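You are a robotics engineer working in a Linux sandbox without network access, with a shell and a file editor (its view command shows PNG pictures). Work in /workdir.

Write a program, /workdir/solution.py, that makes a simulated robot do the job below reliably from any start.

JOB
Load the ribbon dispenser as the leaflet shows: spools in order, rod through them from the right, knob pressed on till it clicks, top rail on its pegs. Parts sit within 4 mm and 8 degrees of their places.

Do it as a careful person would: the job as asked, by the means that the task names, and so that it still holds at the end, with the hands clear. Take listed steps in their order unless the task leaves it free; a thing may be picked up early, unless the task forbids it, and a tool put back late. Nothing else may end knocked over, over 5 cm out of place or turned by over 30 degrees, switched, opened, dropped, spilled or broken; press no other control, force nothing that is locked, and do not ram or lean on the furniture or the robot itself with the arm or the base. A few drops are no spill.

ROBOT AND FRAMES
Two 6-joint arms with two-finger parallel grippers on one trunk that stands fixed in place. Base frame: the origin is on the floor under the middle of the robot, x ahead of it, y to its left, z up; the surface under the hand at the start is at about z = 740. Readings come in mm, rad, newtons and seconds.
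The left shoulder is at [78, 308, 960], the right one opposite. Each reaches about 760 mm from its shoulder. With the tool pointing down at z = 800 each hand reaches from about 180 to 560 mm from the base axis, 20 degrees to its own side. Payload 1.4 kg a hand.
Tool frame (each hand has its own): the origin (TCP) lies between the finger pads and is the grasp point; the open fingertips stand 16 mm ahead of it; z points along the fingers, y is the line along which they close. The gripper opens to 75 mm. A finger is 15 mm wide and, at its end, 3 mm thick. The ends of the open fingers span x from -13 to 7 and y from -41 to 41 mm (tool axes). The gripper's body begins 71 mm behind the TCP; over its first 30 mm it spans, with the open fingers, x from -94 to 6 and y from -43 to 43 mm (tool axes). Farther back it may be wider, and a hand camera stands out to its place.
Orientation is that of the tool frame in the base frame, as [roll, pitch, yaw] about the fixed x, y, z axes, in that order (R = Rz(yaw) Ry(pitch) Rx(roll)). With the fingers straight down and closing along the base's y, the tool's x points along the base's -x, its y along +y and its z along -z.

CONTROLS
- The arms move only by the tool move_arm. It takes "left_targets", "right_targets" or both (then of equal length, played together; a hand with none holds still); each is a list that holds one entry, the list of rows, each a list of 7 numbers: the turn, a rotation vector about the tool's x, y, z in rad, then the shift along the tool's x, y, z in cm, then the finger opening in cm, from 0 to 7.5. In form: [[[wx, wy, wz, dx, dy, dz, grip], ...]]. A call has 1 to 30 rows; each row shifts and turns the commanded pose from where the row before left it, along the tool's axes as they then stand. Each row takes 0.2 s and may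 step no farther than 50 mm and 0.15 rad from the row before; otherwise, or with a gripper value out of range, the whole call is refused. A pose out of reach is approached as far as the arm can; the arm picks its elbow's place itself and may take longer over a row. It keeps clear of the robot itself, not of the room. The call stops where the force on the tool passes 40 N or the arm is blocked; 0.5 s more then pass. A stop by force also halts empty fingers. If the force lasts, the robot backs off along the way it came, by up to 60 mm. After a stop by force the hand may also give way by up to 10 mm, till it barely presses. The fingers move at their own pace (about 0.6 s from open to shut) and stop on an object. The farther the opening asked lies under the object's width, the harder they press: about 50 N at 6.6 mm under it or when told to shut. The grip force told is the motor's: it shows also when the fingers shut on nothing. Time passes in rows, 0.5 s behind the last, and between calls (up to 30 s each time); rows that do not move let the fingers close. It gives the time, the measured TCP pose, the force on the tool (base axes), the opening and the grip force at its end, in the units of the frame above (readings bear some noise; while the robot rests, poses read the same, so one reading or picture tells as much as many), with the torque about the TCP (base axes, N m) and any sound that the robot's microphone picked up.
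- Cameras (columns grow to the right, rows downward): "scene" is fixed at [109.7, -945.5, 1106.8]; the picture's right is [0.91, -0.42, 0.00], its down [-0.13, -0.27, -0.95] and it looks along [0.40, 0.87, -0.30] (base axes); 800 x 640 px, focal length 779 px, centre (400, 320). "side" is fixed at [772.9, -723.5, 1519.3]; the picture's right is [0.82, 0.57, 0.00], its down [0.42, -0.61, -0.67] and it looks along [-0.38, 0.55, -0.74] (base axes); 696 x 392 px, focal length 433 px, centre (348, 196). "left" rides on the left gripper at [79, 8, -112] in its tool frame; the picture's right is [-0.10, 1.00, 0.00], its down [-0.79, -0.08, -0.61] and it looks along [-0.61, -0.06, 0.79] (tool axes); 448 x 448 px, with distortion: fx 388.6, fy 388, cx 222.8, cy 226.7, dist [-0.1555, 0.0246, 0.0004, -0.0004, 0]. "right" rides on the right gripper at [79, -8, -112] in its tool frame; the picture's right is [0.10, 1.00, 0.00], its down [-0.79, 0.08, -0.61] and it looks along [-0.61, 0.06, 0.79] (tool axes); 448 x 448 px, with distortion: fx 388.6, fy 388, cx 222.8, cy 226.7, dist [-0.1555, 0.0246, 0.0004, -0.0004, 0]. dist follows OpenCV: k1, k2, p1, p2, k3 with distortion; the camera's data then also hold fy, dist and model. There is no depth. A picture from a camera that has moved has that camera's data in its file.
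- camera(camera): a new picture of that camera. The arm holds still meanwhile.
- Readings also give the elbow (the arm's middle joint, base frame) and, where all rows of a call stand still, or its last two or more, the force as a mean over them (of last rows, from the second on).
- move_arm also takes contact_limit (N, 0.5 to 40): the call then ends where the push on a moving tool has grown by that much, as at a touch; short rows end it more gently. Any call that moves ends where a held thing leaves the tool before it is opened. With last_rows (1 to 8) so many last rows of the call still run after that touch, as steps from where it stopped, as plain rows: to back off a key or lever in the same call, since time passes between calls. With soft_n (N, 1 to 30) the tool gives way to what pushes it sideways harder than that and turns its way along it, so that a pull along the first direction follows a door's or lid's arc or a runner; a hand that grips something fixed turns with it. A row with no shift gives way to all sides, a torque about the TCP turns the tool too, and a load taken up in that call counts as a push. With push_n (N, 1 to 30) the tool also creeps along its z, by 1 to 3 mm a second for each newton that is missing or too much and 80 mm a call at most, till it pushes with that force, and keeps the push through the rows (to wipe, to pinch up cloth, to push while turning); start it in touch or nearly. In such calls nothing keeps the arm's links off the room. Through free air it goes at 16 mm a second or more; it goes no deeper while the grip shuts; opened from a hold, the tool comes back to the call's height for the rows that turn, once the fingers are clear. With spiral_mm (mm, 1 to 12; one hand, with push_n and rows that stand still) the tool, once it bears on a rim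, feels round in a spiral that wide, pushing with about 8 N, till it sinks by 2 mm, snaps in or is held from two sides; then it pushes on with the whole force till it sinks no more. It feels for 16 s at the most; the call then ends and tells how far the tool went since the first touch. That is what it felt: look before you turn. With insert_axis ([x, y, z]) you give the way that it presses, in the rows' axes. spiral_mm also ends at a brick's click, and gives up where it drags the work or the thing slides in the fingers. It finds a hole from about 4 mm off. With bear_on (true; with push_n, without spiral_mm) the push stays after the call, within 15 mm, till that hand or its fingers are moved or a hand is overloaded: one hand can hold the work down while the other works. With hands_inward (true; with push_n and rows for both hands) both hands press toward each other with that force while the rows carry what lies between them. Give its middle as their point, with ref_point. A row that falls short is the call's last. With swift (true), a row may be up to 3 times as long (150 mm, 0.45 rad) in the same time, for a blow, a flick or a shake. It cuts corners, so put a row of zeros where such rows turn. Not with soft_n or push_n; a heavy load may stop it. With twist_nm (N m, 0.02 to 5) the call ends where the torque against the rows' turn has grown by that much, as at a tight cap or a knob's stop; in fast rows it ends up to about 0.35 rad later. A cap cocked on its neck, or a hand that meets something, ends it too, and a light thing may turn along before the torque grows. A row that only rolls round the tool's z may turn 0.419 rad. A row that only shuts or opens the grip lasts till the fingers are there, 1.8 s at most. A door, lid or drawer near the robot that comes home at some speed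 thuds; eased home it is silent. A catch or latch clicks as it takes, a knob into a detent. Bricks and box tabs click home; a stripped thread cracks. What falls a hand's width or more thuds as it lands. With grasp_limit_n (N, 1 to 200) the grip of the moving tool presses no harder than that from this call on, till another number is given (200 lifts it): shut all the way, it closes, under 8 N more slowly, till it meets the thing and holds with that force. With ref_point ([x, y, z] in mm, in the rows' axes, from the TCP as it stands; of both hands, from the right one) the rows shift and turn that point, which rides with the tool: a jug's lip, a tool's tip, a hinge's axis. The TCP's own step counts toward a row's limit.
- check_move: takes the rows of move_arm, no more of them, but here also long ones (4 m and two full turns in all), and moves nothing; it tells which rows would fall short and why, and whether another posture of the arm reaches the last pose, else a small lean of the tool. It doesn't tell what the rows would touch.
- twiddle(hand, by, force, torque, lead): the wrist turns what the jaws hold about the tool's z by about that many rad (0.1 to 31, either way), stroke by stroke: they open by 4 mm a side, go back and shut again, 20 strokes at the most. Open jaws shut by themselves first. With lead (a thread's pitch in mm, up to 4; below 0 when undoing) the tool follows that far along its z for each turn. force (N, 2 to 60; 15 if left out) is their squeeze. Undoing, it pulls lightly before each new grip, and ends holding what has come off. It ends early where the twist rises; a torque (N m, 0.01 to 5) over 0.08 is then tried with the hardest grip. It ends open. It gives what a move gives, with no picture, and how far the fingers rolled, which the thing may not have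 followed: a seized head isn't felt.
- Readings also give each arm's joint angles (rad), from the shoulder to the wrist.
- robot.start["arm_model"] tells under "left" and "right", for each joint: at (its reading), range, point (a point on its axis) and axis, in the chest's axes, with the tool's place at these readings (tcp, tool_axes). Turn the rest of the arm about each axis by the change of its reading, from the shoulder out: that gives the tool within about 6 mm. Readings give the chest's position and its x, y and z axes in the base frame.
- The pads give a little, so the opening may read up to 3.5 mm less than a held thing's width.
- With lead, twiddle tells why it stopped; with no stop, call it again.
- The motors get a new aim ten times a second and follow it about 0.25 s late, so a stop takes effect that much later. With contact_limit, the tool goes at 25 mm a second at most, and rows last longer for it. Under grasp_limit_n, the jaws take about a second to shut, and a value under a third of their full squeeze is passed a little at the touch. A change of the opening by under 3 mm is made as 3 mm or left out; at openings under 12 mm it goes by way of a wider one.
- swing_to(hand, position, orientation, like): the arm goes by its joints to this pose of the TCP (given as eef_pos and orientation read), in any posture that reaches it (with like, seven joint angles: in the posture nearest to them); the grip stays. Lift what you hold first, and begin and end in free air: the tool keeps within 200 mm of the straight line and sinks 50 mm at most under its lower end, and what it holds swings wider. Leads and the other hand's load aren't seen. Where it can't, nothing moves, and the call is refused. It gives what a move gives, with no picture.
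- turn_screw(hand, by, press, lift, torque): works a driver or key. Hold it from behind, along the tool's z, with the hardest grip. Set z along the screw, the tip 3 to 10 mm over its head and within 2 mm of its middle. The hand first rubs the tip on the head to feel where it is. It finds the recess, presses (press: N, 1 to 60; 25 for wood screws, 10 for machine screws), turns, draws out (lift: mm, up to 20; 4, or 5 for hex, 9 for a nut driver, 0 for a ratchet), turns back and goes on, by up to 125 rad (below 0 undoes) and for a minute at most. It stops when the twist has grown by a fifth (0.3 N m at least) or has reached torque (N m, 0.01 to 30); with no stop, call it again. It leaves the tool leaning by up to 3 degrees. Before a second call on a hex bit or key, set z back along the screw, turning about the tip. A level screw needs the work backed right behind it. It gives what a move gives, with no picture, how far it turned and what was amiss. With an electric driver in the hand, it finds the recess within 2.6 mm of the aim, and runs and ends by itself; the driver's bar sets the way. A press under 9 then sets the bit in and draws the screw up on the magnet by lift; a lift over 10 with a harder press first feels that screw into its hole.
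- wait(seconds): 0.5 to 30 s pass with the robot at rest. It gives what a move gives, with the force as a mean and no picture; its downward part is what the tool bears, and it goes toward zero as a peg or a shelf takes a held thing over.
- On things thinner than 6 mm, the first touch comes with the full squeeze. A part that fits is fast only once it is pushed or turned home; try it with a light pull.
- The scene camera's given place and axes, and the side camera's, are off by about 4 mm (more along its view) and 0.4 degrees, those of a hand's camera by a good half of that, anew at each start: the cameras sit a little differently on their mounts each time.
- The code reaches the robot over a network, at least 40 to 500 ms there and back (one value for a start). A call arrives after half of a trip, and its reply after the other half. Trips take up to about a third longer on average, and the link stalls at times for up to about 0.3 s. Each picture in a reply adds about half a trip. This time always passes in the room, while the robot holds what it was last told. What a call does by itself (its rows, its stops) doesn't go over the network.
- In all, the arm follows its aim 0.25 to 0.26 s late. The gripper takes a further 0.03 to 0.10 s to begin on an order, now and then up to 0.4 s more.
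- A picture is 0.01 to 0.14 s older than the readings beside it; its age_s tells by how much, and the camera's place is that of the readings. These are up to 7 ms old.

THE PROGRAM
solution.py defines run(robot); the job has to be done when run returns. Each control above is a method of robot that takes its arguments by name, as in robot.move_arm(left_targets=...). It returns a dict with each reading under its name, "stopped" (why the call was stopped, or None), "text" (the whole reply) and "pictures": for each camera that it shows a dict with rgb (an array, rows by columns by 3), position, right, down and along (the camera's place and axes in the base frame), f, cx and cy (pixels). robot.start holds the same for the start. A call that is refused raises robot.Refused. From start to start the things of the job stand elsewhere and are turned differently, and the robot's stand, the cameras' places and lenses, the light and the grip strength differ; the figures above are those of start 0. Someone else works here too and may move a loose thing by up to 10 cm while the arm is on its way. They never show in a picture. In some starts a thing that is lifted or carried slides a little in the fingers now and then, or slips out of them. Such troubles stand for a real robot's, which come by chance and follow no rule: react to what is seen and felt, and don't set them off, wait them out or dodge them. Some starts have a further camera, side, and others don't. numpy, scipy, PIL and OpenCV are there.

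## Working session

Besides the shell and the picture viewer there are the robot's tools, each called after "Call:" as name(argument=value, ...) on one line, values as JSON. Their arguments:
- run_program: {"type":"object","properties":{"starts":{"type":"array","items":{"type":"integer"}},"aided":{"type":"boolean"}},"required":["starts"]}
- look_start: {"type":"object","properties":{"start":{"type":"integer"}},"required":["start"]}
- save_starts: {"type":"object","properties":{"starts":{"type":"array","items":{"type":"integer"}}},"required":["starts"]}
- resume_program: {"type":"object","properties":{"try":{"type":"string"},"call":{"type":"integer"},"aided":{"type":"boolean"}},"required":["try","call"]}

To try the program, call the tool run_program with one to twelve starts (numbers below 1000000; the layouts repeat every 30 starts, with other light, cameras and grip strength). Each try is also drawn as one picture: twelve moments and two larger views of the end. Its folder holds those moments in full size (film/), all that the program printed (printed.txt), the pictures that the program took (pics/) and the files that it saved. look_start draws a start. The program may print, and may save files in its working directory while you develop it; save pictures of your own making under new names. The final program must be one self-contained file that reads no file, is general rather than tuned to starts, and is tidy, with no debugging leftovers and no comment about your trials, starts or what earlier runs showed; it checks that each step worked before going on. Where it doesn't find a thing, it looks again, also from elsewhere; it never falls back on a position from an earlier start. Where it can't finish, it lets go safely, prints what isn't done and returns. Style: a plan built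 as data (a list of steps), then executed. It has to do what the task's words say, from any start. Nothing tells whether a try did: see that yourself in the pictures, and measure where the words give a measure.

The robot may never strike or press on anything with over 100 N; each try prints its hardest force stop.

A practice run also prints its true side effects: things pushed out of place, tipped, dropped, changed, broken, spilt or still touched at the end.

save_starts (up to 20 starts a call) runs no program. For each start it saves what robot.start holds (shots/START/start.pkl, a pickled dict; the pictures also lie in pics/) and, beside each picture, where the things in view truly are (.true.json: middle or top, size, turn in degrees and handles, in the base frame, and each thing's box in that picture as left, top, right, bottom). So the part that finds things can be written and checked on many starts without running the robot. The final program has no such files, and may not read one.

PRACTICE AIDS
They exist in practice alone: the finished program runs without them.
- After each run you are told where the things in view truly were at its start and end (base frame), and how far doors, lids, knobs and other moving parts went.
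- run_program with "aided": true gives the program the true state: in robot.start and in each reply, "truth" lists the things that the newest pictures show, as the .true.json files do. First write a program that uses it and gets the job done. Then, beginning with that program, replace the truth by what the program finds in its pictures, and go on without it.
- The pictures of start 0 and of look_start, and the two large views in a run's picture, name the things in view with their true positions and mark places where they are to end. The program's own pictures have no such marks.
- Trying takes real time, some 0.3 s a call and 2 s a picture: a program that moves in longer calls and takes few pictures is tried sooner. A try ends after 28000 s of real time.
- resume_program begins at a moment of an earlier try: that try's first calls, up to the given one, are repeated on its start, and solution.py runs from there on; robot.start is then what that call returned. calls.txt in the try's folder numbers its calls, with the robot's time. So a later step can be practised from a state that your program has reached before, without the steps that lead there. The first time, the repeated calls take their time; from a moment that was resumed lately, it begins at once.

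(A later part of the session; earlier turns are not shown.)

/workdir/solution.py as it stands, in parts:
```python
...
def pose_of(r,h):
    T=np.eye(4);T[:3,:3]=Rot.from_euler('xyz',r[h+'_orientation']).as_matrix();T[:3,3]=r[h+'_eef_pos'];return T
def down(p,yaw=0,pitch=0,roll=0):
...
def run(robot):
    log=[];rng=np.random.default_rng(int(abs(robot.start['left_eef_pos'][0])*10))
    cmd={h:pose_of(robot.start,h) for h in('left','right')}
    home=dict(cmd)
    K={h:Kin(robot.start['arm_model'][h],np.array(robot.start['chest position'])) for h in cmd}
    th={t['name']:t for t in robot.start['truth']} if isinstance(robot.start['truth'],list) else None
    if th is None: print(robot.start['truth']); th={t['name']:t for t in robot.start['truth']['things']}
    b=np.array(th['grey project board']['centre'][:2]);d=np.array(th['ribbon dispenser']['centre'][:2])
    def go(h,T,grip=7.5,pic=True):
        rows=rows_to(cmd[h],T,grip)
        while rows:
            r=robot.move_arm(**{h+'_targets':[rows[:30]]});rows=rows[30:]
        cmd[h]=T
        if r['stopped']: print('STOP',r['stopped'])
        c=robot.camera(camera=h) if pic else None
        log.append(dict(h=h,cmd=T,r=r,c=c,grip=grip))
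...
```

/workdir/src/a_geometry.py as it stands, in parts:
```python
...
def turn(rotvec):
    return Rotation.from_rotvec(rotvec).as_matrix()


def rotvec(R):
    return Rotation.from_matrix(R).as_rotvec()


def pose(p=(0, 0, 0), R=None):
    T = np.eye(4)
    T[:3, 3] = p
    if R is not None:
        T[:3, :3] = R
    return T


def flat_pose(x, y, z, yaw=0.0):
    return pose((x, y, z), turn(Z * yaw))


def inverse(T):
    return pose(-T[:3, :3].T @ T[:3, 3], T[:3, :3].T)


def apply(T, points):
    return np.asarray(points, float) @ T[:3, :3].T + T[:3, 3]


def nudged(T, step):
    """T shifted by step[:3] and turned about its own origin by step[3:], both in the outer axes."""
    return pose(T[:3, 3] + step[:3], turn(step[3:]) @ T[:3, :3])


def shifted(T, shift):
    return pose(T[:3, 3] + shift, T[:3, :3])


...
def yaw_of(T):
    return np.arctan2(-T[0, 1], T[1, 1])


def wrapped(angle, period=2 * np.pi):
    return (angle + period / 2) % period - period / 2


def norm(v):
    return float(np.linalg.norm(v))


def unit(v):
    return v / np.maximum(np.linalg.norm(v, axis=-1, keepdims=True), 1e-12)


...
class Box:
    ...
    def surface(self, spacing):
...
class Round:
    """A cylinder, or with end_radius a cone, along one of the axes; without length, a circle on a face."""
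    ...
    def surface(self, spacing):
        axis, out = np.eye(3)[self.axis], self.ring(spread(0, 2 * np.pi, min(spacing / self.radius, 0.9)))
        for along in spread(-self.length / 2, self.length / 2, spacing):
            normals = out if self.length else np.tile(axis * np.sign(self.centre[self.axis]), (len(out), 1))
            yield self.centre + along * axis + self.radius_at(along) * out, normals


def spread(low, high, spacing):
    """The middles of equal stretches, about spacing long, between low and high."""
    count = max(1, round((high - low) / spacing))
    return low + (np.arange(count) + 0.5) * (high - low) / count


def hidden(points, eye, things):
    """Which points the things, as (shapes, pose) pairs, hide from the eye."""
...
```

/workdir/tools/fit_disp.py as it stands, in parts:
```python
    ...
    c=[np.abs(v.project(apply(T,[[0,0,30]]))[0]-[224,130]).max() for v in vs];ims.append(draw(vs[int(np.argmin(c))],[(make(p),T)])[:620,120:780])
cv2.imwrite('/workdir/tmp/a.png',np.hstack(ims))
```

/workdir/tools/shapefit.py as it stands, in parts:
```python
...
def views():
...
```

```bash
cd /workdir; cat > src/b_vision.py <<'E'


# ------------------------------------------------------------------------------ the parts and the hand

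BOARD_HALF = np.array([160.0, 380.0])
BOARD_TOP = 746.0
GRID = 25.4

AXIS_HEIGHT = 40.6
PLATE_INSIDE, PLATE_OUTSIDE, PLATE_TOP = 79.5, 91.5, 74.0
PEG_PLACE, PEG_TOP = 85.5, 87.0
SLOT_PITCH, DIVIDER_TOP = 27.0, 30.0
SPOOL_RADIUS = 25.0
ROD_TIP, ROD_SHOULDER, ROD_GRIP = 110.0, -90.0, -101.0

ALL_CHANNELS = np.eye(3, dtype=np.float32)
REDNESS = np.float32([[1.0], [-0.5], [-0.5]])


@dataclass
class Model:
    """A part, with its long axis along y.  Its edges are sought in the given mix of colour channels."""
    name: str
    shapes: list
    colour: str
    spacing: float
    channels: np.ndarray = field(default_factory=lambda: ALL_CHANNELS)


def spool_model(colour):
    shapes = [Round((0, 0, 0), 1, 19.2, 23.5, colour, rims=())]
    for side in (-1, 1):
        shapes += [Round((0, side * 10.35, 0), 1, 1.4, SPOOL_RADIUS, "wood"),
                   Round((0, side * 11.06, 0), 1, 0, 22.5, "wood", drawn=False),
                   Round((0, side * 11.06, 0), 1, 0, 7.8)]
    return Model(f"{colour} spool", shapes, colour, 3.5)


def dispenser_model():
    shapes = [Box((-40, -95, 0), (40, 95, 13.6), "cream")]
    shapes += [Box((-29.8, k * SLOT_PITCH - 1.35, 13.6), (29.8, k * SLOT_PITCH + 1.35, 29.6), "wood")
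               for k in range(-2, 3)]
    for side in (-1, 1):
        near, far = sorted((side * PLATE_INSIDE, side * PLATE_OUTSIDE))
        shapes += [Box((-31.9, near, 13.6), (31.9, far, 73.8), "cream"),
                   Round((0, side * PEG_PLACE, 79), 2, 10, 3, rims=()),
                   Round((0, near, AXIS_HEIGHT), 1, 0, 9.5), Round((0, far, AXIS_HEIGHT), 1, 0, 9.5),
                   Round((side * 18, 0, 18), 1, 2 * PLATE_INSIDE, 4, "wood", rims=())]
    return Model("dispenser", shapes, "cream", 5.0)


DISPENSER = dispenser_model()
ROD = Model("rod", [Round((0, -99, 0), 1, 18, 10.7, "black"), Round((0, 3, 0), 1, 186, 4, "wood", rims=()),
                    Round((0, 104, 0), 1, 8, 2.8, "wood", rims=()), Round((0, 109.6, 0), 1, 0, 1.7),
                    Round((0, -110, 0), 1, 0, 8.5)], "wood", 3.0)
KNOB = Model("knob", [Round((0, 0, 0), 1, 16, 11, "red"), Round((0, -10, 0), 1, 0, 9),
                      Round((0, 10, 0), 1, 0, 9)], "red", 2.0, REDNESS)
RAIL = Model("rail", [Box((-14, -98, -4.5), (14, 98, 4.5), "red"), Round((0, -PEG_PLACE, 4.5), 2, 0, 3.5),
                      Round((0, PEG_PLACE, 4.5), 2, 0, 3.5)], "red", 3.0, REDNESS)

# A finger's outline as its hand's camera sees it, from the wedge round the tip to the back of the finger:
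# tool x, distance outward from the gripping face, tool z.
FINGER = np.array([(-60, 2.6, -41), (-41.0, 1.75, -24.1), (-26.8, 0.8, -8.7), (-19.4, 0.3, -1.2),
                   (-12.7, 0.2, 7.0), (-5.2, 0.25, 15.5), (5.5, 0.2, 15.9), (6.3, 2.8, 14.9), (6.3, 5.3, 2.2),
                   (6.3, 8.5, -14.0), (6.3, 10.3, -19.0), (6.3, 15.1, -30.6), (6.3, 21.8, -45.8),
                   (6.3, 27, -57), (6.3, 27, -75), (-40, 3, -70)])


def finger(side, opening):
    return FINGER * (1, side, 1) + side * opening / 2 * Y


@dataclass
class FingerEnds:
    opening: float
    drawn: bool = True
    colour: str = None

    def edges(self, eye, spacing):
        for side in (-1, 1):
            corners = finger(side, self.opening)[1:13]
            for a, b in zip(corners, corners[1:]):
                share = spread(0, 1, spacing / norm(b - a))[:, None]
                yield a + share * (b - a), np.tile(unit(b - a), (len(share), 1))

    def blocks(self, points, eye):
        return np.zeros(len(points), bool)


# ------------------------------------------------------------------------------------------- pictures

# log(R/G) and log(B/G) against the board's grey, their spreads, and the range of log brightness.
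COLOURS = {
    "cream": (0.09, -0.13, 0.06, 0.07, -0.9, 9), "wood": (0.22, -0.32, 0.08, 0.11, -1.2, 9),
    "red": (1.2, 0.06, 0.4, 0.2, -9, 9), "pink": (0.43, 0.08, 0.13, 0.1, -0.45, 9),
    "green": (-0.32, -0.46, 0.18, 0.18, -9, 9), "blue": (-0.23, 0.42, 0.15, 0.18, -9, 9),
    "yellow": (0.24, -1.15, 0.15, 0.35, -9, 9), "white": (0.06, -0.07, 0.07, 0.08, 0.1, 9),
    "black": (0.09, -0.05, 0.09, 0.1, -9, -0.3),
}


class View:
    """A picture with its camera.  T is the camera's pose, first as told and then in the board's frame."""

    def __init__(self, picture):
        self.rgb = np.asarray(picture["rgb"], np.float32)
        self.size = np.array(self.rgb.shape[1::-1])
        self.focal = np.array([picture["f"], picture.get("fy", picture["f"])], float)
        self.centre = np.array([picture["cx"], picture["cy"]]) - 0.5
        self.dist = np.array(picture.get("dist", np.zeros(5)), float)
        axes = np.array([picture["right"], picture["down"], picture["along"]]).T
        self.T = pose(picture["position"], turn(rotvec(axes)))
        self.clear = np.ones(self.rgb.shape[:2], bool)
        self.grey = np.log([140.0, 140.0, 140.0])
        self.maps = {}

    @property
    def eye(self):
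        return self.T[:3, 3]

    def pixels(self, local):
        x, y = (local[..., k] / np.maximum(local[..., 2], 1) for k in (0, 1))
        k1, k2, p1, p2, k3 = self.dist
        r = np.minimum(x * x + y * y, 1.5)
        radial = 1 + r * (k1 + r * (k2 + r * k3))
        return np.stack([x * radial + 2 * p1 * x * y + p2 * (r + 2 * x * x),
                         y * radial + p1 * (r + 2 * y * y) + 2 * p2 * x * y], -1) * self.focal + self.centre

    def project(self, points):
        """The pixels of points, and which of them lie in the picture and clear of the camera's own hand."""
        local = (points - self.eye) @ self.T[:3, :3]
        uv = self.pixels(local)
        inside = (local[..., 2] > 30) & (uv > 4).all(-1) & (uv < self.size - 5).all(-1)
        return uv, inside & self.pick(self.clear, uv)

    def pick(self, image, uv):
        at = np.clip(uv + 0.5, 0, self.size - 1).astype(int)
        return image[at[..., 1], at[..., 0]]

    def rays(self, uv):
        K = np.array([[self.focal[0], 0, self.centre[0]], [0, self.focal[1], self.centre[1]], [0, 0, 1]])
        flat = cv2.undistortPointsIter(np.asarray(uv, float).reshape(-1, 1, 2), K, self.dist, None, None,
                                       (cv2.TERM_CRITERIA_COUNT, 12, 0))[:, 0]
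        return np.c_[flat, np.ones(len(flat))]

    def mask_hand(self, mount, opening):
        """Marks the pixels that the camera's own hand covers."""
        covered = np.zeros(self.clear.shape, np.uint8)
        body = np.array([(x, y, z) for x, z in ((-12, -61), (20, -100)) for y in np.linspace(-70, 70, 8)])
        body[8:] = body[:7:-1]
        for outline in (finger(-1, opening), finger(1, opening), body):
            cv2.fillPoly(covered, [np.round(self.pixels(apply(inverse(mount), outline))).astype(np.int32)], 1)
        self.clear = cv2.dilate(covered, np.ones((9, 9))) == 0

    def balance(self):
        """Takes the board's colour as the reference for all others."""
        spots = np.mgrid[-150:151:8, -370:371:8, 0:1].reshape(3, -1).T
        uv, ok = self.project(spots)
        if ok.sum() > 30:
            logs = np.log(self.pick(cv2.blur(self.rgb, (3, 3)), uv[ok]) + 10)
            tint = logs - logs.mean(1, keepdims=True)
            bluest = tint[:, 2] - tint[:, 0] >= np.percentile(tint[:, 2] - tint[:, 0], 50)
            self.grey = np.median(tint[bluest], 0) + np.percentile(logs[bluest].mean(1), 60)
            self.maps = {}

    def likeness(self, colour):
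        """How much each pixel looks like the named colour, from 0 to 1."""
        if colour not in self.maps:
            logs = np.log(cv2.GaussianBlur(self.rgb, (0, 0), 0.8) + 10) - self.grey
            a, b, spread_a, spread_b, darkest, brightest = COLOURS[colour]
            level = logs.mean(2)
            far = (((logs[..., 0] - logs[..., 1] - a) / spread_a) ** 2
                   + ((logs[..., 2] - logs[..., 1] - b) / spread_b) ** 2
                   + ((level - np.clip(level, darkest, brightest)) / 0.12) ** 2)
            self.maps[colour] = (1 / (1 + (far / 2.5) ** 3)).astype(np.float32)
        return self.maps[colour]


# ------------------------------------------------------------------- a camera's pose from the board's grid

def grid_marks(view):
    """Points on thin, faintly bright lines, and the lines' directions there."""
    level = np.log(view.rgb.mean(2) + 20)
    angles = np.arange(12) * np.pi / 12
    rows, columns = np.mgrid[-10:11, -10:11]
    ridge, offset = [], []
    for c, s in zip(np.cos(angles), np.sin(angles)):
        kernel = np.exp(-(columns * c + rows * s) ** 2 / 1.6 - (rows * c - columns * s) ** 2 / 32)
        smooth = cv2.filter2D(level, -1, kernel / kernel.sum(), borderType=cv2.BORDER_REPLICATE)
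        a, b, near_a, near_b = (cv2.warpAffine(smooth, np.float32([[1, 0, -d * c], [0, 1, -d * s]]),
                                               level.shape[::-1], borderMode=cv2.BORDER_REPLICATE)
                                for d in (3, -3, 1, -1))
        ridge.append(smooth - (a + b) / 2 - np.abs(a - b) / 2)
        offset.append((near_a - near_b) / 2 / np.maximum(2 * smooth - near_a - near_b, 1e-6))
    ridge = np.array(ridge)
    best = ridge.argmax(0)
    offset = np.take_along_axis(np.array(offset), best[None], 0)[0]
    soft = cv2.GaussianBlur(view.rgb, (0, 0), 1.5)
    plain = cv2.morphologyEx(np.log(soft.mean(2) + 20), cv2.MORPH_GRADIENT, np.ones((7, 7))) < 0.22
    grain = cv2.blur(np.abs(cv2.GaussianBlur(level, (0, 0), 0.8) - cv2.GaussianBlur(level, (0, 0), 2)), (21, 21))
    ok = ((ridge.max(0) > np.clip(1.6 * grain, 0.012, 0.024)) & (np.abs(offset) < 0.6) & plain & view.clear
          & (np.ptp(soft, axis=2) < 0.25 * (soft.max(2) + 10)))
    ok[:5] = ok[-5:] = ok[:, :5] = ok[:, -5:] = False
    _, labels, stats, _ = cv2.connectedComponentsWithStats(ok.astype(np.uint8))
    v, u = np.nonzero(ok & (stats[:, 2:4].max(1) >= 9)[labels])
    best = best[v, u]
    before, top, after = (ridge[(best + k) % 12, v, u] for k in (-1, 0, 1))
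    angle = angles[best] + np.pi / 24 * (after - before) / np.maximum(2 * top - before - after, 1e-6)
    across = np.c_[np.cos(angles[best]), np.sin(angles[best])]
    return np.c_[u, v] + offset[v, u, None] * across, np.c_[-np.sin(angle), np.cos(angle)]


def level_with_grid(T, planes):
    """Turns the camera till the planes through its marks hold the grid's two directions."""
    for scale in (0.15, 0.1, 0.07, 0.05, 0.04, 0.03, 0.03):
        normals = planes @ T[:3, :3].T
        family = np.abs(normals[:, :2]).argmin(1)
        error = normals[np.arange(len(normals)), family]
        J, weight = np.cross(normals, np.eye(3)[family]), 1 / (1 + (error / scale) ** 2) ** 2
        step = -np.linalg.solve(J.T @ (J * weight[:, None]) + 0.3 * np.eye(3), J.T @ (weight * error))
        T = nudged(T, np.r_[0, 0, 0, step])
    return T


def phase_with_grid(T, rays, family):
    """Sets the camera's height and shift so that the marks fall on grid lines."""
    heights, trials = T[2, 3] + np.arange(-25, 25, 1.5), []
    for lean in np.mgrid[0:1, 0:1, 0:1, -1:2, -1:2, 0:1].reshape(6, -1).T * 0.01:
        leaned = nudged(T, lean)
        way = rays @ leaned[:3, :3].T
        slope = way[np.arange(len(way)), family] / -way[:, 2]
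        waves = np.array([np.exp(2j * np.pi / GRID * heights[:, None] * slope[family == k]).sum(1) for k in (0, 1)])
        best = np.abs(waves).sum(0).argmax()
        shift = wrapped(-np.angle(waves[:, best]) / (2 * np.pi) * GRID - T[:2, 3], GRID)
        trials.append((np.abs(waves[:, best]).sum(), shifted(leaned, np.r_[shift, heights[best] - T[2, 3]])))
    return max(trials, key=lambda trial: trial[0])[1]


def snap_to_grid(view, T, rays, family, prior, information):
    """Least squares of the marks against the grid; gives the pose, its information and the marks that agree."""
    index = np.arange(len(rays))
    for scale in (4, 3, 2, 1.5, 1, 0.7, 0.7, 0.7):
        way = rays @ T[:3, :3].T
        reach = -T[2, 3] / way[:, 2]
        normal = np.eye(3)[family]
        normal[:, 2] = -way[index, family] / way[:, 2]
        pixel = view.focal[0] / reach / np.linalg.norm(normal, axis=1)
        error = wrapped(T[family, 3] + way[index, family] * reach, GRID) * pixel
        J = np.c_[normal, np.cross(way * reach[:, None], normal)] * pixel[:, None]
        weight = 0.5 / (1 + (error / scale) ** 2) ** 2
        H = J.T @ (J * weight[:, None]) + information
        T = nudged(T, np.linalg.solve(H, information @ gap(T, prior) - J.T @ (weight * error)))
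    return T, H, np.abs(error) < 1


def outline_points(inset):
    """Points round the board, inset from its edge, and the axis that each one's edge lies across."""
    points, across = [], []
    for axis in (0, 1):
        for side in (-1, 1):
            along = spread(25 - BOARD_HALF[1 - axis], BOARD_HALF[1 - axis] - 25, 8)[:, None]
            points.append(side * (BOARD_HALF[axis] - inset) * np.eye(3)[axis] + along * np.eye(3)[1 - axis])
            across += [axis] * len(along)
    return np.vstack(points), np.array(across)


def outline_votes(view, shifts):
    """For each shift of the board, which points of its outline show dark board inside and light table outside."""
    level = cv2.GaussianBlur(view.rgb.mean(2), (0, 0), 1)
    (inner, inner_ok), (outer, outer_ok) = (view.project(outline_points(inset)[0] + shifts[:, None])
                                            for inset in (5, -9))
    inner, outer = view.pick(level, inner), view.pick(level, outer)
    return inner_ok & outer_ok & (outer > 1.3 * inner) & (inner > 45)


def pose_from_grid(view, covariance):
    """Corrects view.T by the grid.  Gives the covariance left, or None where too little of the grid shows."""
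    prior, information = view.T, np.linalg.inv(covariance)
    uv, direction = grid_marks(view)
    if len(uv) < 120:
        return None
    rays = view.rays(uv)
    planes = unit(np.cross(rays, view.rays(uv + direction)))
    fits = []
    for afresh in (False, True):
        T = level_with_grid(prior, planes) if afresh else prior
        normals, way = np.abs(planes @ T[:3, :3].T), rays @ T[:3, :3].T
        spots = T[:2, 3] - way[:, :2] * T[2, 3] / np.minimum(way[:, 2:], -0.1)
        usable = (normals[:, :2].min(1) < 0.15) & (way[:, 2] < -0.25) & (np.abs(spots) < BOARD_HALF + 20).all(1)
        family = normals[usable, :2].argmax(1)
        if usable.sum() < 100:
            continue
        if afresh:
            T = phase_with_grid(T, rays[usable], family)
        T, H, agree = snap_to_grid(view, T, rays[usable], family, T, 0.05 * information)
        if agree.mean() > 0.55 and min(agree[family == k].sum() for k in (0, 1)) > 25:
            fits.append((agree.sum(), T, H, rays[usable], family))
        if agree.mean() > 0.85 and fits:
            break
    if not fits:
        return None
    _, view.T, H, rays, family = max(fits, key=lambda fit: fit[0])
    cells = GRID * np.mgrid[-2:3, -2:3, 0:1].reshape(3, -1).T
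    misses = gap(prior, view.T) + np.c_[cells, 0 * cells]
    doubt = np.einsum("ij,jk,ik->i", misses, np.linalg.inv(covariance + np.linalg.inv(H)), misses)
    cell = cells[(doubt - np.minimum(outline_votes(view, -cells).sum(1), 200) / 2).argmin()]
    T, H, agree = snap_to_grid(view, shifted(view.T, cell), rays, family, prior, information)
    view.T = T if agree.mean() > 0.5 else prior
    return np.linalg.inv(H) if agree.mean() > 0.5 else None


def find_board(view):
    """The board's pose in the base frame from a fixed camera's picture, or None."""
    told, trials = view.T, []
    shifts = np.mgrid[250:620:6, -350:250:6, 0:1].reshape(3, -1).T
    across = outline_points(0)[1]
    for yaw in np.arange(-12, 13, 1.5) * DEG:
        frame = flat_pose(0, 0, BOARD_TOP, yaw)
        view.T = inverse(frame) @ told
        votes = outline_votes(view, shifts)
        score = np.sqrt(votes[:, across == 0].sum(1)) + np.sqrt(votes[:, across == 1].sum(1))
        trials.append((score.max(), frame @ pose(shifts[score >= score.max() - 0.05].mean(0))))
    view.T = told
    score, board = max(trials, key=lambda trial: trial[0])
    return board if score > 9 else None


# ---------------------------------------------------------------------------------- finding and measuring

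def colour_samples(model, eye):
    """Points that should show each of the model's colours to this eye, and points beside the model."""
    groups, beside = {}, []
    alone = [(model.shapes, np.eye(4))]
    for shape in model.shapes:
        if shape.colour:
            points, normals = (np.vstack(part) for part in zip(*shape.surface(2 * model.spacing)))
            facing = (unit(eye - points) * normals).sum(1)
            groups.setdefault(shape.colour, []).append(points[facing > 0.3])
            beside.append((points + 6 * normals)[np.abs(facing) < 0.5])
    groups = {colour: np.vstack(points) for colour, points in groups.items()}
    groups = {colour: points[~hidden(points, eye, alone)] for colour, points in groups.items()}
    beside = np.vstack(beside)
    groups[None] = beside[~hidden(beside + 300 * unit(beside - eye), eye, alone)]
    return {colour: points[::1 + len(points) // 70] for colour, points in groups.items() if len(points)}


def colour_scores(model, views, R, centres):
    """How well the model, turned by R and put at each of the centres, matches the colours in the views."""
    sums, counts = {}, {}
    for view in views:
        for colour, points in colour_samples(model, (view.eye - centres.mean(0)) @ R).items():
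            uv, ok = view.project((centres[:, None] + points @ R.T).astype(np.float32))
            sums[colour] = sums.get(colour, 0) + (view.pick(view.likeness(colour or model.colour), uv) * ok).mean(1)
            counts[colour] = counts.get(colour, 0) + ok.mean(1)
    shares = {colour: sums[colour] / np.maximum(counts[colour], 0.6) for colour in sums}
    beside = shares.pop(None, 0)
    return np.prod(list(shares.values()), axis=0) ** (1 / len(shares)) * (1 - 0.8 * beside)


def search(model, views, turns, height, middle, half, step):
    """The best colour match among the turns and the places within half of middle: (score, pose)."""
    centres = np.array([(middle[0] + x, middle[1] + y, height) for x in spread(-half[0], half[0], step)
                        for y in spread(-half[1], half[1], step)])
    tiles = np.floor((centres[:, :2] - centres[0, :2]) / 170) @ (1, 100)
    trials = []
    for tile in np.unique(tiles):
        part = centres[tiles == tile]
        for R in turns:
            scores = colour_scores(model, views, R, part)
            trials.append((scores.max(), pose(part[scores >= 0.98 * scores.max()].mean(0), R)))
    return max(trials, key=lambda trial: trial[0])


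def edge_offsets(view, image, uv, normals, reach):
    """How far along each normal the picture's nearest clear edge lies, and whether there is one."""
    steps = np.arange(-reach - 1, reach + 1.01, 0.5)
    profile = 0
    for aside in (-1, 0, 1):
        at = ((uv + aside * normals[:, ::-1] * (1, -1))[:, None] + steps[:, None] * normals[:, None]).astype("f4")
        profile = profile + np.atleast_3d(cv2.remap(image, at[..., 0], at[..., 1], cv2.INTER_LINEAR)) / 3
    slope = np.linalg.norm(profile[:, 2:] - profile[:, :-2], axis=2)
    before, top, after = slope[:, :-2], slope[:, 1:-1], slope[:, 2:]
    merit = ((top >= after) & (top > before) & (top > 8)) * np.minimum(top, 40)
    merit = merit * np.exp(-1.5 * (steps[2:-2] / reach) ** 2)
    best = (np.arange(len(uv)), merit.argmax(1))
    fraction = (after - before)[best] / 4 / np.maximum((2 * top - before - after)[best], 1e-3)
    return steps[2:-2][best[1]] + fraction, merit[best] > 0


@dataclass
class Fit:
    T: np.ndarray
    support: float
    points: int


def fit_edges(model, views, guess, freedom, axes=np.eye(3), others=(), reach=8):
    """Moves the model from the guess till its edges lie on those in the views.

    freedom tells how far the guess may be off along and about the given axes; others may hide the model.
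    """
    basis = np.kron(np.eye(2), axes)
    information = basis @ np.diag(1 / np.square(freedom)) @ basis.T
    images = [view.rgb @ model.channels for view in views]
    T, error, count = guess, np.zeros(0), 0
    for span in [r for r in (16, 12, 8, 6, 4, 3, 2, 2) if r <= reach]:
        rows, offsets, count = [], [], 0
        for view, image in zip(views, images):
            eye = apply(inverse(T), view.eye)
            points, tangents = (np.vstack(part) for part in zip(
                *(edge for shape in model.shapes if shape.drawn for edge in shape.edges(eye, model.spacing))))
            points, tangents = apply(T, points), tangents @ T[:3, :3].T
            uv, ok = view.project(points)
            ok &= ~hidden(points, view.eye, [(model.shapes, T), *others])
            if ok.any():
                points, uv = points[ok], uv[ok]
                normals = unit(view.project(points + 0.1 * tangents[ok])[0] - uv)[:, ::-1] * (1, -1)
                pull = np.stack([((view.project(points + 0.1 * e)[0] - uv) * normals).sum(1) for e in np.eye(3)], 1)
                offset, found = edge_offsets(view, image, uv, normals, span)
                rows.append(10 * np.c_[pull, np.cross(points - T[:3, 3], pull)][found])
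                offsets.append(offset[found])
                count += ok.sum()
        if not rows:
            return Fit(guess, 0.0, 0)
        J, offset, step = np.vstack(rows), np.concatenate(offsets), np.zeros(6)
        for scale in np.array([1.0, 0.6, 0.4, 0.3, 0.3]) * span:
            weight = 0.5 / (1 + ((offset - J @ step) / scale) ** 2) ** 2
            step = np.linalg.solve(J.T @ (J * weight[:, None]) + information,
                                   J.T @ (weight * offset) + information @ gap(T, guess))
        T, error = nudged(T, step), offset - J @ step
    return Fit(T, float((np.abs(error) < 1).sum() / max(count, 1)), int(count))


def camera_mount(view, told, opening):
    """Where a hand's camera truly sits in its tool frame, from the outline of the fingers; or None."""
    placed, clear = view.T, view.clear
    view.T, view.clear = told, np.ones_like(clear)
    model = Model("fingers", [FingerEnds(opening)], "black", 1.0)
    fits = [fit_edges(model, [view], pose(shift), [4, 4, 4, 0.003, 0.003, 0.003], reach=12)
            for shift in np.vstack([np.zeros(3), 4 * np.eye(3), -4 * np.eye(3)])]
    view.T, view.clear = placed, clear
    best = max(fits, key=lambda fit: fit.support)
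    return inverse(best.T) @ told if best.support > 0.6 else None
E
cat > tools/build.sh <<'E'
#!/bin/bash
# usage: build.sh [extra files]  -> /workdir/solution.py and /workdir/tools/lib.py
cd /workdir; cat src/[a-e]_*.py > tools/lib.py; cat tools/lib.py "$@" > solution.py; python3 -m py_compile solution.py
E
chmod +x tools/build.sh; cat src/[ab]_*.py > tools/lib.py
cat > tools/dbg.py <<'E'
from lib import *
import pickle,json,glob,sys,time
np.set_printoptions(precision=2,suppress=True,linewidth=170)
def draw(v,things,sc=2,col=(0,255,0),gamma=1):
    im=cv2.resize((255*(v.rgb[:,:,::-1]/255)**gamma).astype('u1'),None,fx=sc,fy=sc,interpolation=cv2.INTER_CUBIC)
    for m,T in things:
        P=np.vstack([p for s in m.shapes if s.drawn for p,_ in s.edges(apply(inverse(T),v.eye),m.spacing*.7)]);P=apply(T,P);P=P[~hidden(P,v.eye,[(a.shapes,b) for a,b in things])]
        uv,ok=v.project(P)
        for u in uv[ok]: cv2.circle(im,(int((u[0]+.5)*sc),int((u[1]+.5)*sc)),1 if sc>1.5 else 0,col,-1)
    return im
def tile(ims,cols,out='/workdir/tmp/a.png'):
    h=max(i.shape[0] for i in ims);w=max(i.shape[1] for i in ims);M=np.zeros((-(-len(ims)//cols)*h,cols*w,3),'u1')
    for k,i in enumerate(ims): r,c=divmod(k,cols);M[r*h:r*h+i.shape[0],c*w:c*w+i.shape[1]]=i
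    cv2.imwrite(out,M)
def read_pose(r,h): return pose(r[h+'_eef_pos'],Rotation.from_euler('xyz',r[h+'_orientation']).as_matrix())
def tpose(t,z=None):
    T=flat_pose(*t['centre'],np.radians(t['yaw']+90))
    if z is not None:T[2,3]=z
    return T
def shot(s):
    st=pickle.load(open(f'/workdir/shots/{s}/start.pkl','rb'));th={}
    for f in glob.glob(f'/workdir/shots/{s}/pics/*.true.json'):
        for t in json.load(open(f))['things']:th[t['name']]=t
    return st,th
U=np.array([1,1,1,57.3,57.3,57.3])
E
cat > tools/t_mount.py <<'E'
from dbg import *
D=[];ims=[]
for s in range(30):
    st,th=shot(s)
    for h in('left','right'):
        v=View(st['pictures'][h]);told=inverse(read_pose(st,h))@v.T;m=camera_mount(v,told,st[h+'_grip_width'])
        if m is None: print(s,h,'none');continue
        D.append(np.r_[gap(told,m)*U,told[:3,3],m[:3,3]]*[1,1,1,1,1,1,1,(1,-1)[h=='right'],1,1,(1,-1)[h=='right'],1])
        if s in(0,7):
            v.T=m;im=draw(v,[(Model('f',[FingerEnds(st[h+'_grip_width'])],None,2),np.eye(4))],1);v.mask_hand(m,st[h+'_grip_width']);im[cv2.Canny(v.clear.astype('u1')*255,50,100)>0]=(0,0,255);ims.append(im)
D=np.array(D);print(len(D),D.mean(0),'\n',D.std(0));tile(ims,4)
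E
cat > tools/t_scene.py <<'E'
from dbg import *
for s in range(30):
    st,th=shot(s);t0=time.time();v=View(st['pictures']['scene']);B=find_board(v);Bt=tpose(th['grey project board'],746)
    if B is None: print(s,'no board');continue
    t1=time.time();told=v.T;v.T=inverse(B)@told
    arm=np.kron(np.eye(2),np.eye(3));arm[:3,3:]=np.cross(v.eye,np.eye(3))
    c=pose_from_grid(v,arm@np.diag(np.square([7,7,4,.01,.01,.02]))@arm.T+np.diag(np.square([4,4,4,.005,.005,.005])));v.balance();t2=time.time()
    sc,T=search(DISPENSER,[v],[turn(Z*a*DEG) for a in range(0,180,12)],0,(0,0),(150,200),8)
    sc2,T=search(DISPENSER,[v],[turn(Z*a*DEG)@T[:3,:3] for a in range(-8,9,4)],0,T[:2,3],(12,12),3)
    f=fit_edges(DISPENSER,[v],T,[10,10,.3,.003,.003,.1],reach=6);Tt=inverse(Bt)@tpose(th['ribbon dispenser'],746)
    print(s,(gap(Bt,B)*U)[[0,1,5]],'grid',c is not None,(gap(inverse(Bt)@told,v.T)*U),'disp %.2f %.2f'%(sc,sc2),T[:2,3]-Tt[:2,3],f.T[:2,3]-Tt[:2,3],'%.1f sup %.2f'%(wrapped(yaw_of(f.T)-yaw_of(Tt),np.pi)/DEG,f.support),'t %.1f %.1f %.1f'%(t1-t0,t2-t1,time.time()-t2))
E
cd tools; python3 t_mount.py; python3 t_scene.py
```

```text
60 [   0.91   -0.23   -0.09    0.      0.1    -0.     79.42    7.79 -111.85   80.33    7.77 -111.93] 
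 [2.23 1.77 2.55 0.11 0.03 0.07 0.94 1.   0.23 2.14 1.47 2.58]
0 [-3. -9.  0.] grid True [ 4.76  8.82 -5.25 -0.14 -0.52 -0.03] disp 0.63 0.75 [ 0.13 -1.5 ] [-0.17 -0.39] 0.4 sup 0.90 t 5.3 0.4 0.9
1 [ 8.28 -3.11 -0.5 ] grid True [ 2.87 -5.38  0.07  0.12  0.25  0.41] disp 0.74 0.74 [2.48 1.  ] [ 0.57 -0.49] -0.1 sup 0.97 t 5.3 0.4 0.9
2 [-5.53 -2.34 -0.5 ] grid True [10.63 -0.29 -2.41  0.   -0.02  0.28] disp 0.62 0.70 [0.13 0.64] [0.59 0.14] 0.0 sup 0.92 t 5.8 0.5 0.9
3 [-3.33 -9.4  -0.5 ] grid True [ 3.96  4.99  1.75 -0.14  0.08  0.08] disp 0.71 0.77 [0.79 1.02] [-0.16  0.92] -0.1 sup 0.97 t 5.8 0.5 1.0
4 [-14.5   -2.29   0.5 ] grid True [ 6.55  5.44 -2.96  0.07 -0.16 -0.25] disp 0.58 0.67 [-1.31 -2.54] [-0.27  0.  ] -0.4 sup 0.94 t 5.8 0.5 1.0
5 [ 4.2   0.73 -1.5 ] grid True [ 5.52 -1.07  0.21 -0.22  0.17  0.33] disp 0.47 0.46 [ 10.89 -15.5 ] [ 14.85 -14.25] 16.5 sup 0.46 t 6.2 0.5 0.9
6 [-4.51  1.02 -0.5 ] grid True [ 7.07  1.83 -0.33 -0.08  0.04  0.16] disp 0.64 0.71 [0.73 2.66] [ 0.51 -0.78] -0.1 sup 0.94 t 6.2 0.5 1.0
7 [0.5  4.47 0.5 ] grid True [-3.68  0.03 -1.08 -0.06  0.15 -0.49] disp 0.65 0.59 [122.66 187.07] [121.38 187.15] 2.4 sup 0.40 t 6.0 0.4 1.0
8 [ -5.7  -16.31   0.5 ] grid True [-9.79  5.77 -0.98  0.34 -0.51 -0.11] disp 0.62 0.71 [-0.56  0.01] [-0.43 -0.77] -0.1 sup 0.95 t 6.0 0.5 0.9
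9 [ 8.  3. -1.] grid True [-5.75 -4.02  1.68 -0.1   0.08  0.03] disp 0.50 0.59 [ 7.12 -1.8 ] [ 1.4  -2.79] -2.9 sup 0.70 t 5.6 0.5 0.9
10 [7.01 7.96 0.5 ] grid True [-5.36 -7.92 -1.39 -0.28 -0.27  0.12] disp 0.63 0.71 [-0.5  -3.17] [ 0.1  -0.97] 0.2 sup 0.97 t 5.7 0.5 0.8
11 [-14.15 -12.05   1.5 ] grid True [-3.41  5.8  -0.48  0.58 -0.29 -0.15] disp 0.54 0.63 [1.66 2.5 ] [ 0.08 -0.14] -0.5 sup 0.94 t 5.7 0.5 1.0
12 [5.   2.42 0.5 ] grid True [-8.12 -0.92  0.25 -0.2   0.04 -0.28] disp 0.55 0.68 [-0.64 -0.08] [-0.57 -0.55] -0.8 sup 0.97 t 5.9 0.4 1.1
13 [ 0.  3. -1.] grid True [ 3.76 -1.77  0.94 -0.2  -0.09  0.34] disp 0.60 0.63 [25.19 -4.36] [26.95 -4.04] 0.2 sup 0.68 t 5.9 0.5 1.1
14 [ 2.65 -2.13  0.5 ] grid True [ 3.43 -2.17  4.41  0.37 -0.2  -0.15] disp 0.61 0.76 [0.48 2.83] [0.05 0.06] 0.4 sup 0.96 t 6.2 0.4 1.0
15 [-2.34 -8.   -0.5 ] grid True [ 1.5  -0.25  5.09 -0.05  0.1   0.25] disp 0.63 0.66 [24.95 -8.42] [ 25.51 -10.08] 0.1 sup 0.65 t 6.3 0.5 1.0
16 [10.  6.  1.] grid True [-10.15   5.52  -0.07  -0.35   0.33  -0.57] disp 0.63 0.76 [-0.09  1.29] [-0.51  0.17] -0.4 sup 0.96 t 6.6 0.5 1.0
17 [ 4.61  3.   -1.5 ] grid True [ 5.6  -4.   -0.34 -0.12  0.3  -0.  ] disp 0.58 0.58 [-36.12  13.34] [-32.86  18.97] 25.5 sup 0.53 t 5.9 0.5 0.9
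18 [2.3  7.03 0.5 ] grid True [-2.91  2.27 -1.07 -0.17  0.21 -0.58] disp 0.64 0.68 [-1.02 -3.08] [-0.12 -0.05] -0.0 sup 0.96 t 6.3 0.5 1.0
19 [-4.  1.  0.] grid True [ 1.11  4.16 -3.96 -0.04 -0.2  -0.21] disp 0.70 0.83 [-0.13 -1.5 ] [ 0.03 -0.93] 0.1 sup 0.95 t 6.4 0.6 1.1
20 [-14.11  -9.63   1.5 ] grid True [-4.96  5.64  0.6   0.26 -0.23 -0.53] disp 0.51 0.52 [ 4.51 -5.55] [ 3.39 -6.78] -6.0 sup 0.53 t 6.0 0.5 1.1
21 [-6. -5.  0.] grid True [-2.24  4.65 -1.29 -0.05 -0.24 -0.3 ] disp 0.58 0.73 [1.55 3.5 ] [-1.04 -0.05] -0.3 sup 0.89 t 6.0 0.4 1.0
22 [11.59 -3.59 -0.5 ] grid True [-8.07 -2.14 -0.89  0.13  0.22  0.12] disp 0.58 0.65 [-0.76  1.25] [0.38 0.3 ] -0.7 sup 0.94 t 5.9 0.6 1.0
23 [-0.64  1.13  0.5 ] grid True [ 1.8   6.02 -1.57 -0.16  0.15  0.25] disp 0.61 0.81 [-0.38  2.65] [0.8  0.51] 0.8 sup 0.91 t 6.1 0.6 1.1
24 [-7.38 -0.68  0.  ] grid True [-6.36 -7.34  1.9   0.34 -0.04 -0.52] disp 0.63 0.78 [1.38 0.77] [-0.16  0.22] -0.3 sup 0.97 t 6.1 0.5 0.9
25 [23.98  3.94 -2.5 ] grid True [-2.78 -3.72 -0.02 -0.19  0.37  0.17] disp 0.56 0.59 [-4.93 -1.13] [-0.37  1.3 ] -0.4 sup 0.92 t 5.8 0.5 0.9
26 [19.28  1.03 -0.5 ] grid True [-5.99  2.74 -0.67 -0.12  0.29  0.26] disp 0.62 0.75 [-0.52 -1.76] [-0.24 -0.2 ] 0.3 sup 0.92 t 5.4 0.4 0.9
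27 [ 7.59 -6.11 -0.5 ] grid True [ 1.73 -4.94  1.58  0.07  0.17  0.64] disp 0.56 0.78 [0.95 1.44] [ 0.74 -0.28] 0.6 sup 0.96 t 6.0 0.4 0.9
28 [ 3.8  -4.82  0.5 ] grid True [-10.55   5.28   2.78  -0.01  -0.    -0.2 ] disp 0.67 0.68 [-0.35 -1.6 ] [ 0.17 -0.35] -0.4 sup 0.95 t 5.8 0.5 0.9
29 [ -3.44 -12.99   1.  ] grid True [-5.08  2.7  -1.45  0.32 -0.03 -0.4 ] disp 0.68 0.77 [1.14 1.78] [0.83 0.77] 0.1 sup 0.95 t 5.6 0.4 0.9
```

View /workdir/tmp/a.png

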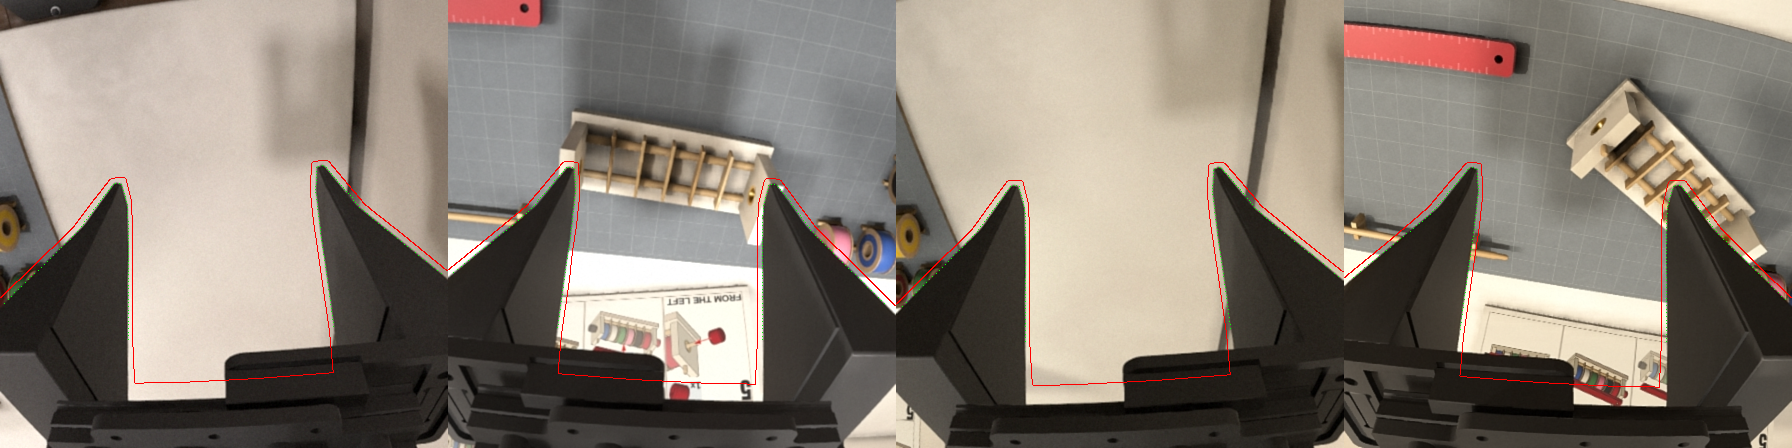

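```bash
cd /workdir && ls && wc -l src/* tools/*
```

```text
pics
runs
shots
solution.py
src
start0
tmp
tools
  184 src/a_geometry.py
  443 src/b_vision.py
   41 src/exp_base.py
    3 tools/build.sh
   33 tools/calib0.py
   44 tools/calib1.py
   35 tools/colours.py
    5 tools/common.py
    4 tools/crop.py
   25 tools/dbg.py
   34 tools/finger0.py
   19 tools/fit_disp.py
   28 tools/fit_parts.py
   20 tools/fric0.py
   89 tools/grid0.py
   54 tools/grid1.py
   39 tools/kin.py
  627 tools/lib.py
   11 tools/montage.py
   68 tools/shapefit.py
   11 tools/t_mount.py
   11 tools/t_scene.py
   10 tools/truth_table.py
 1838 total
```

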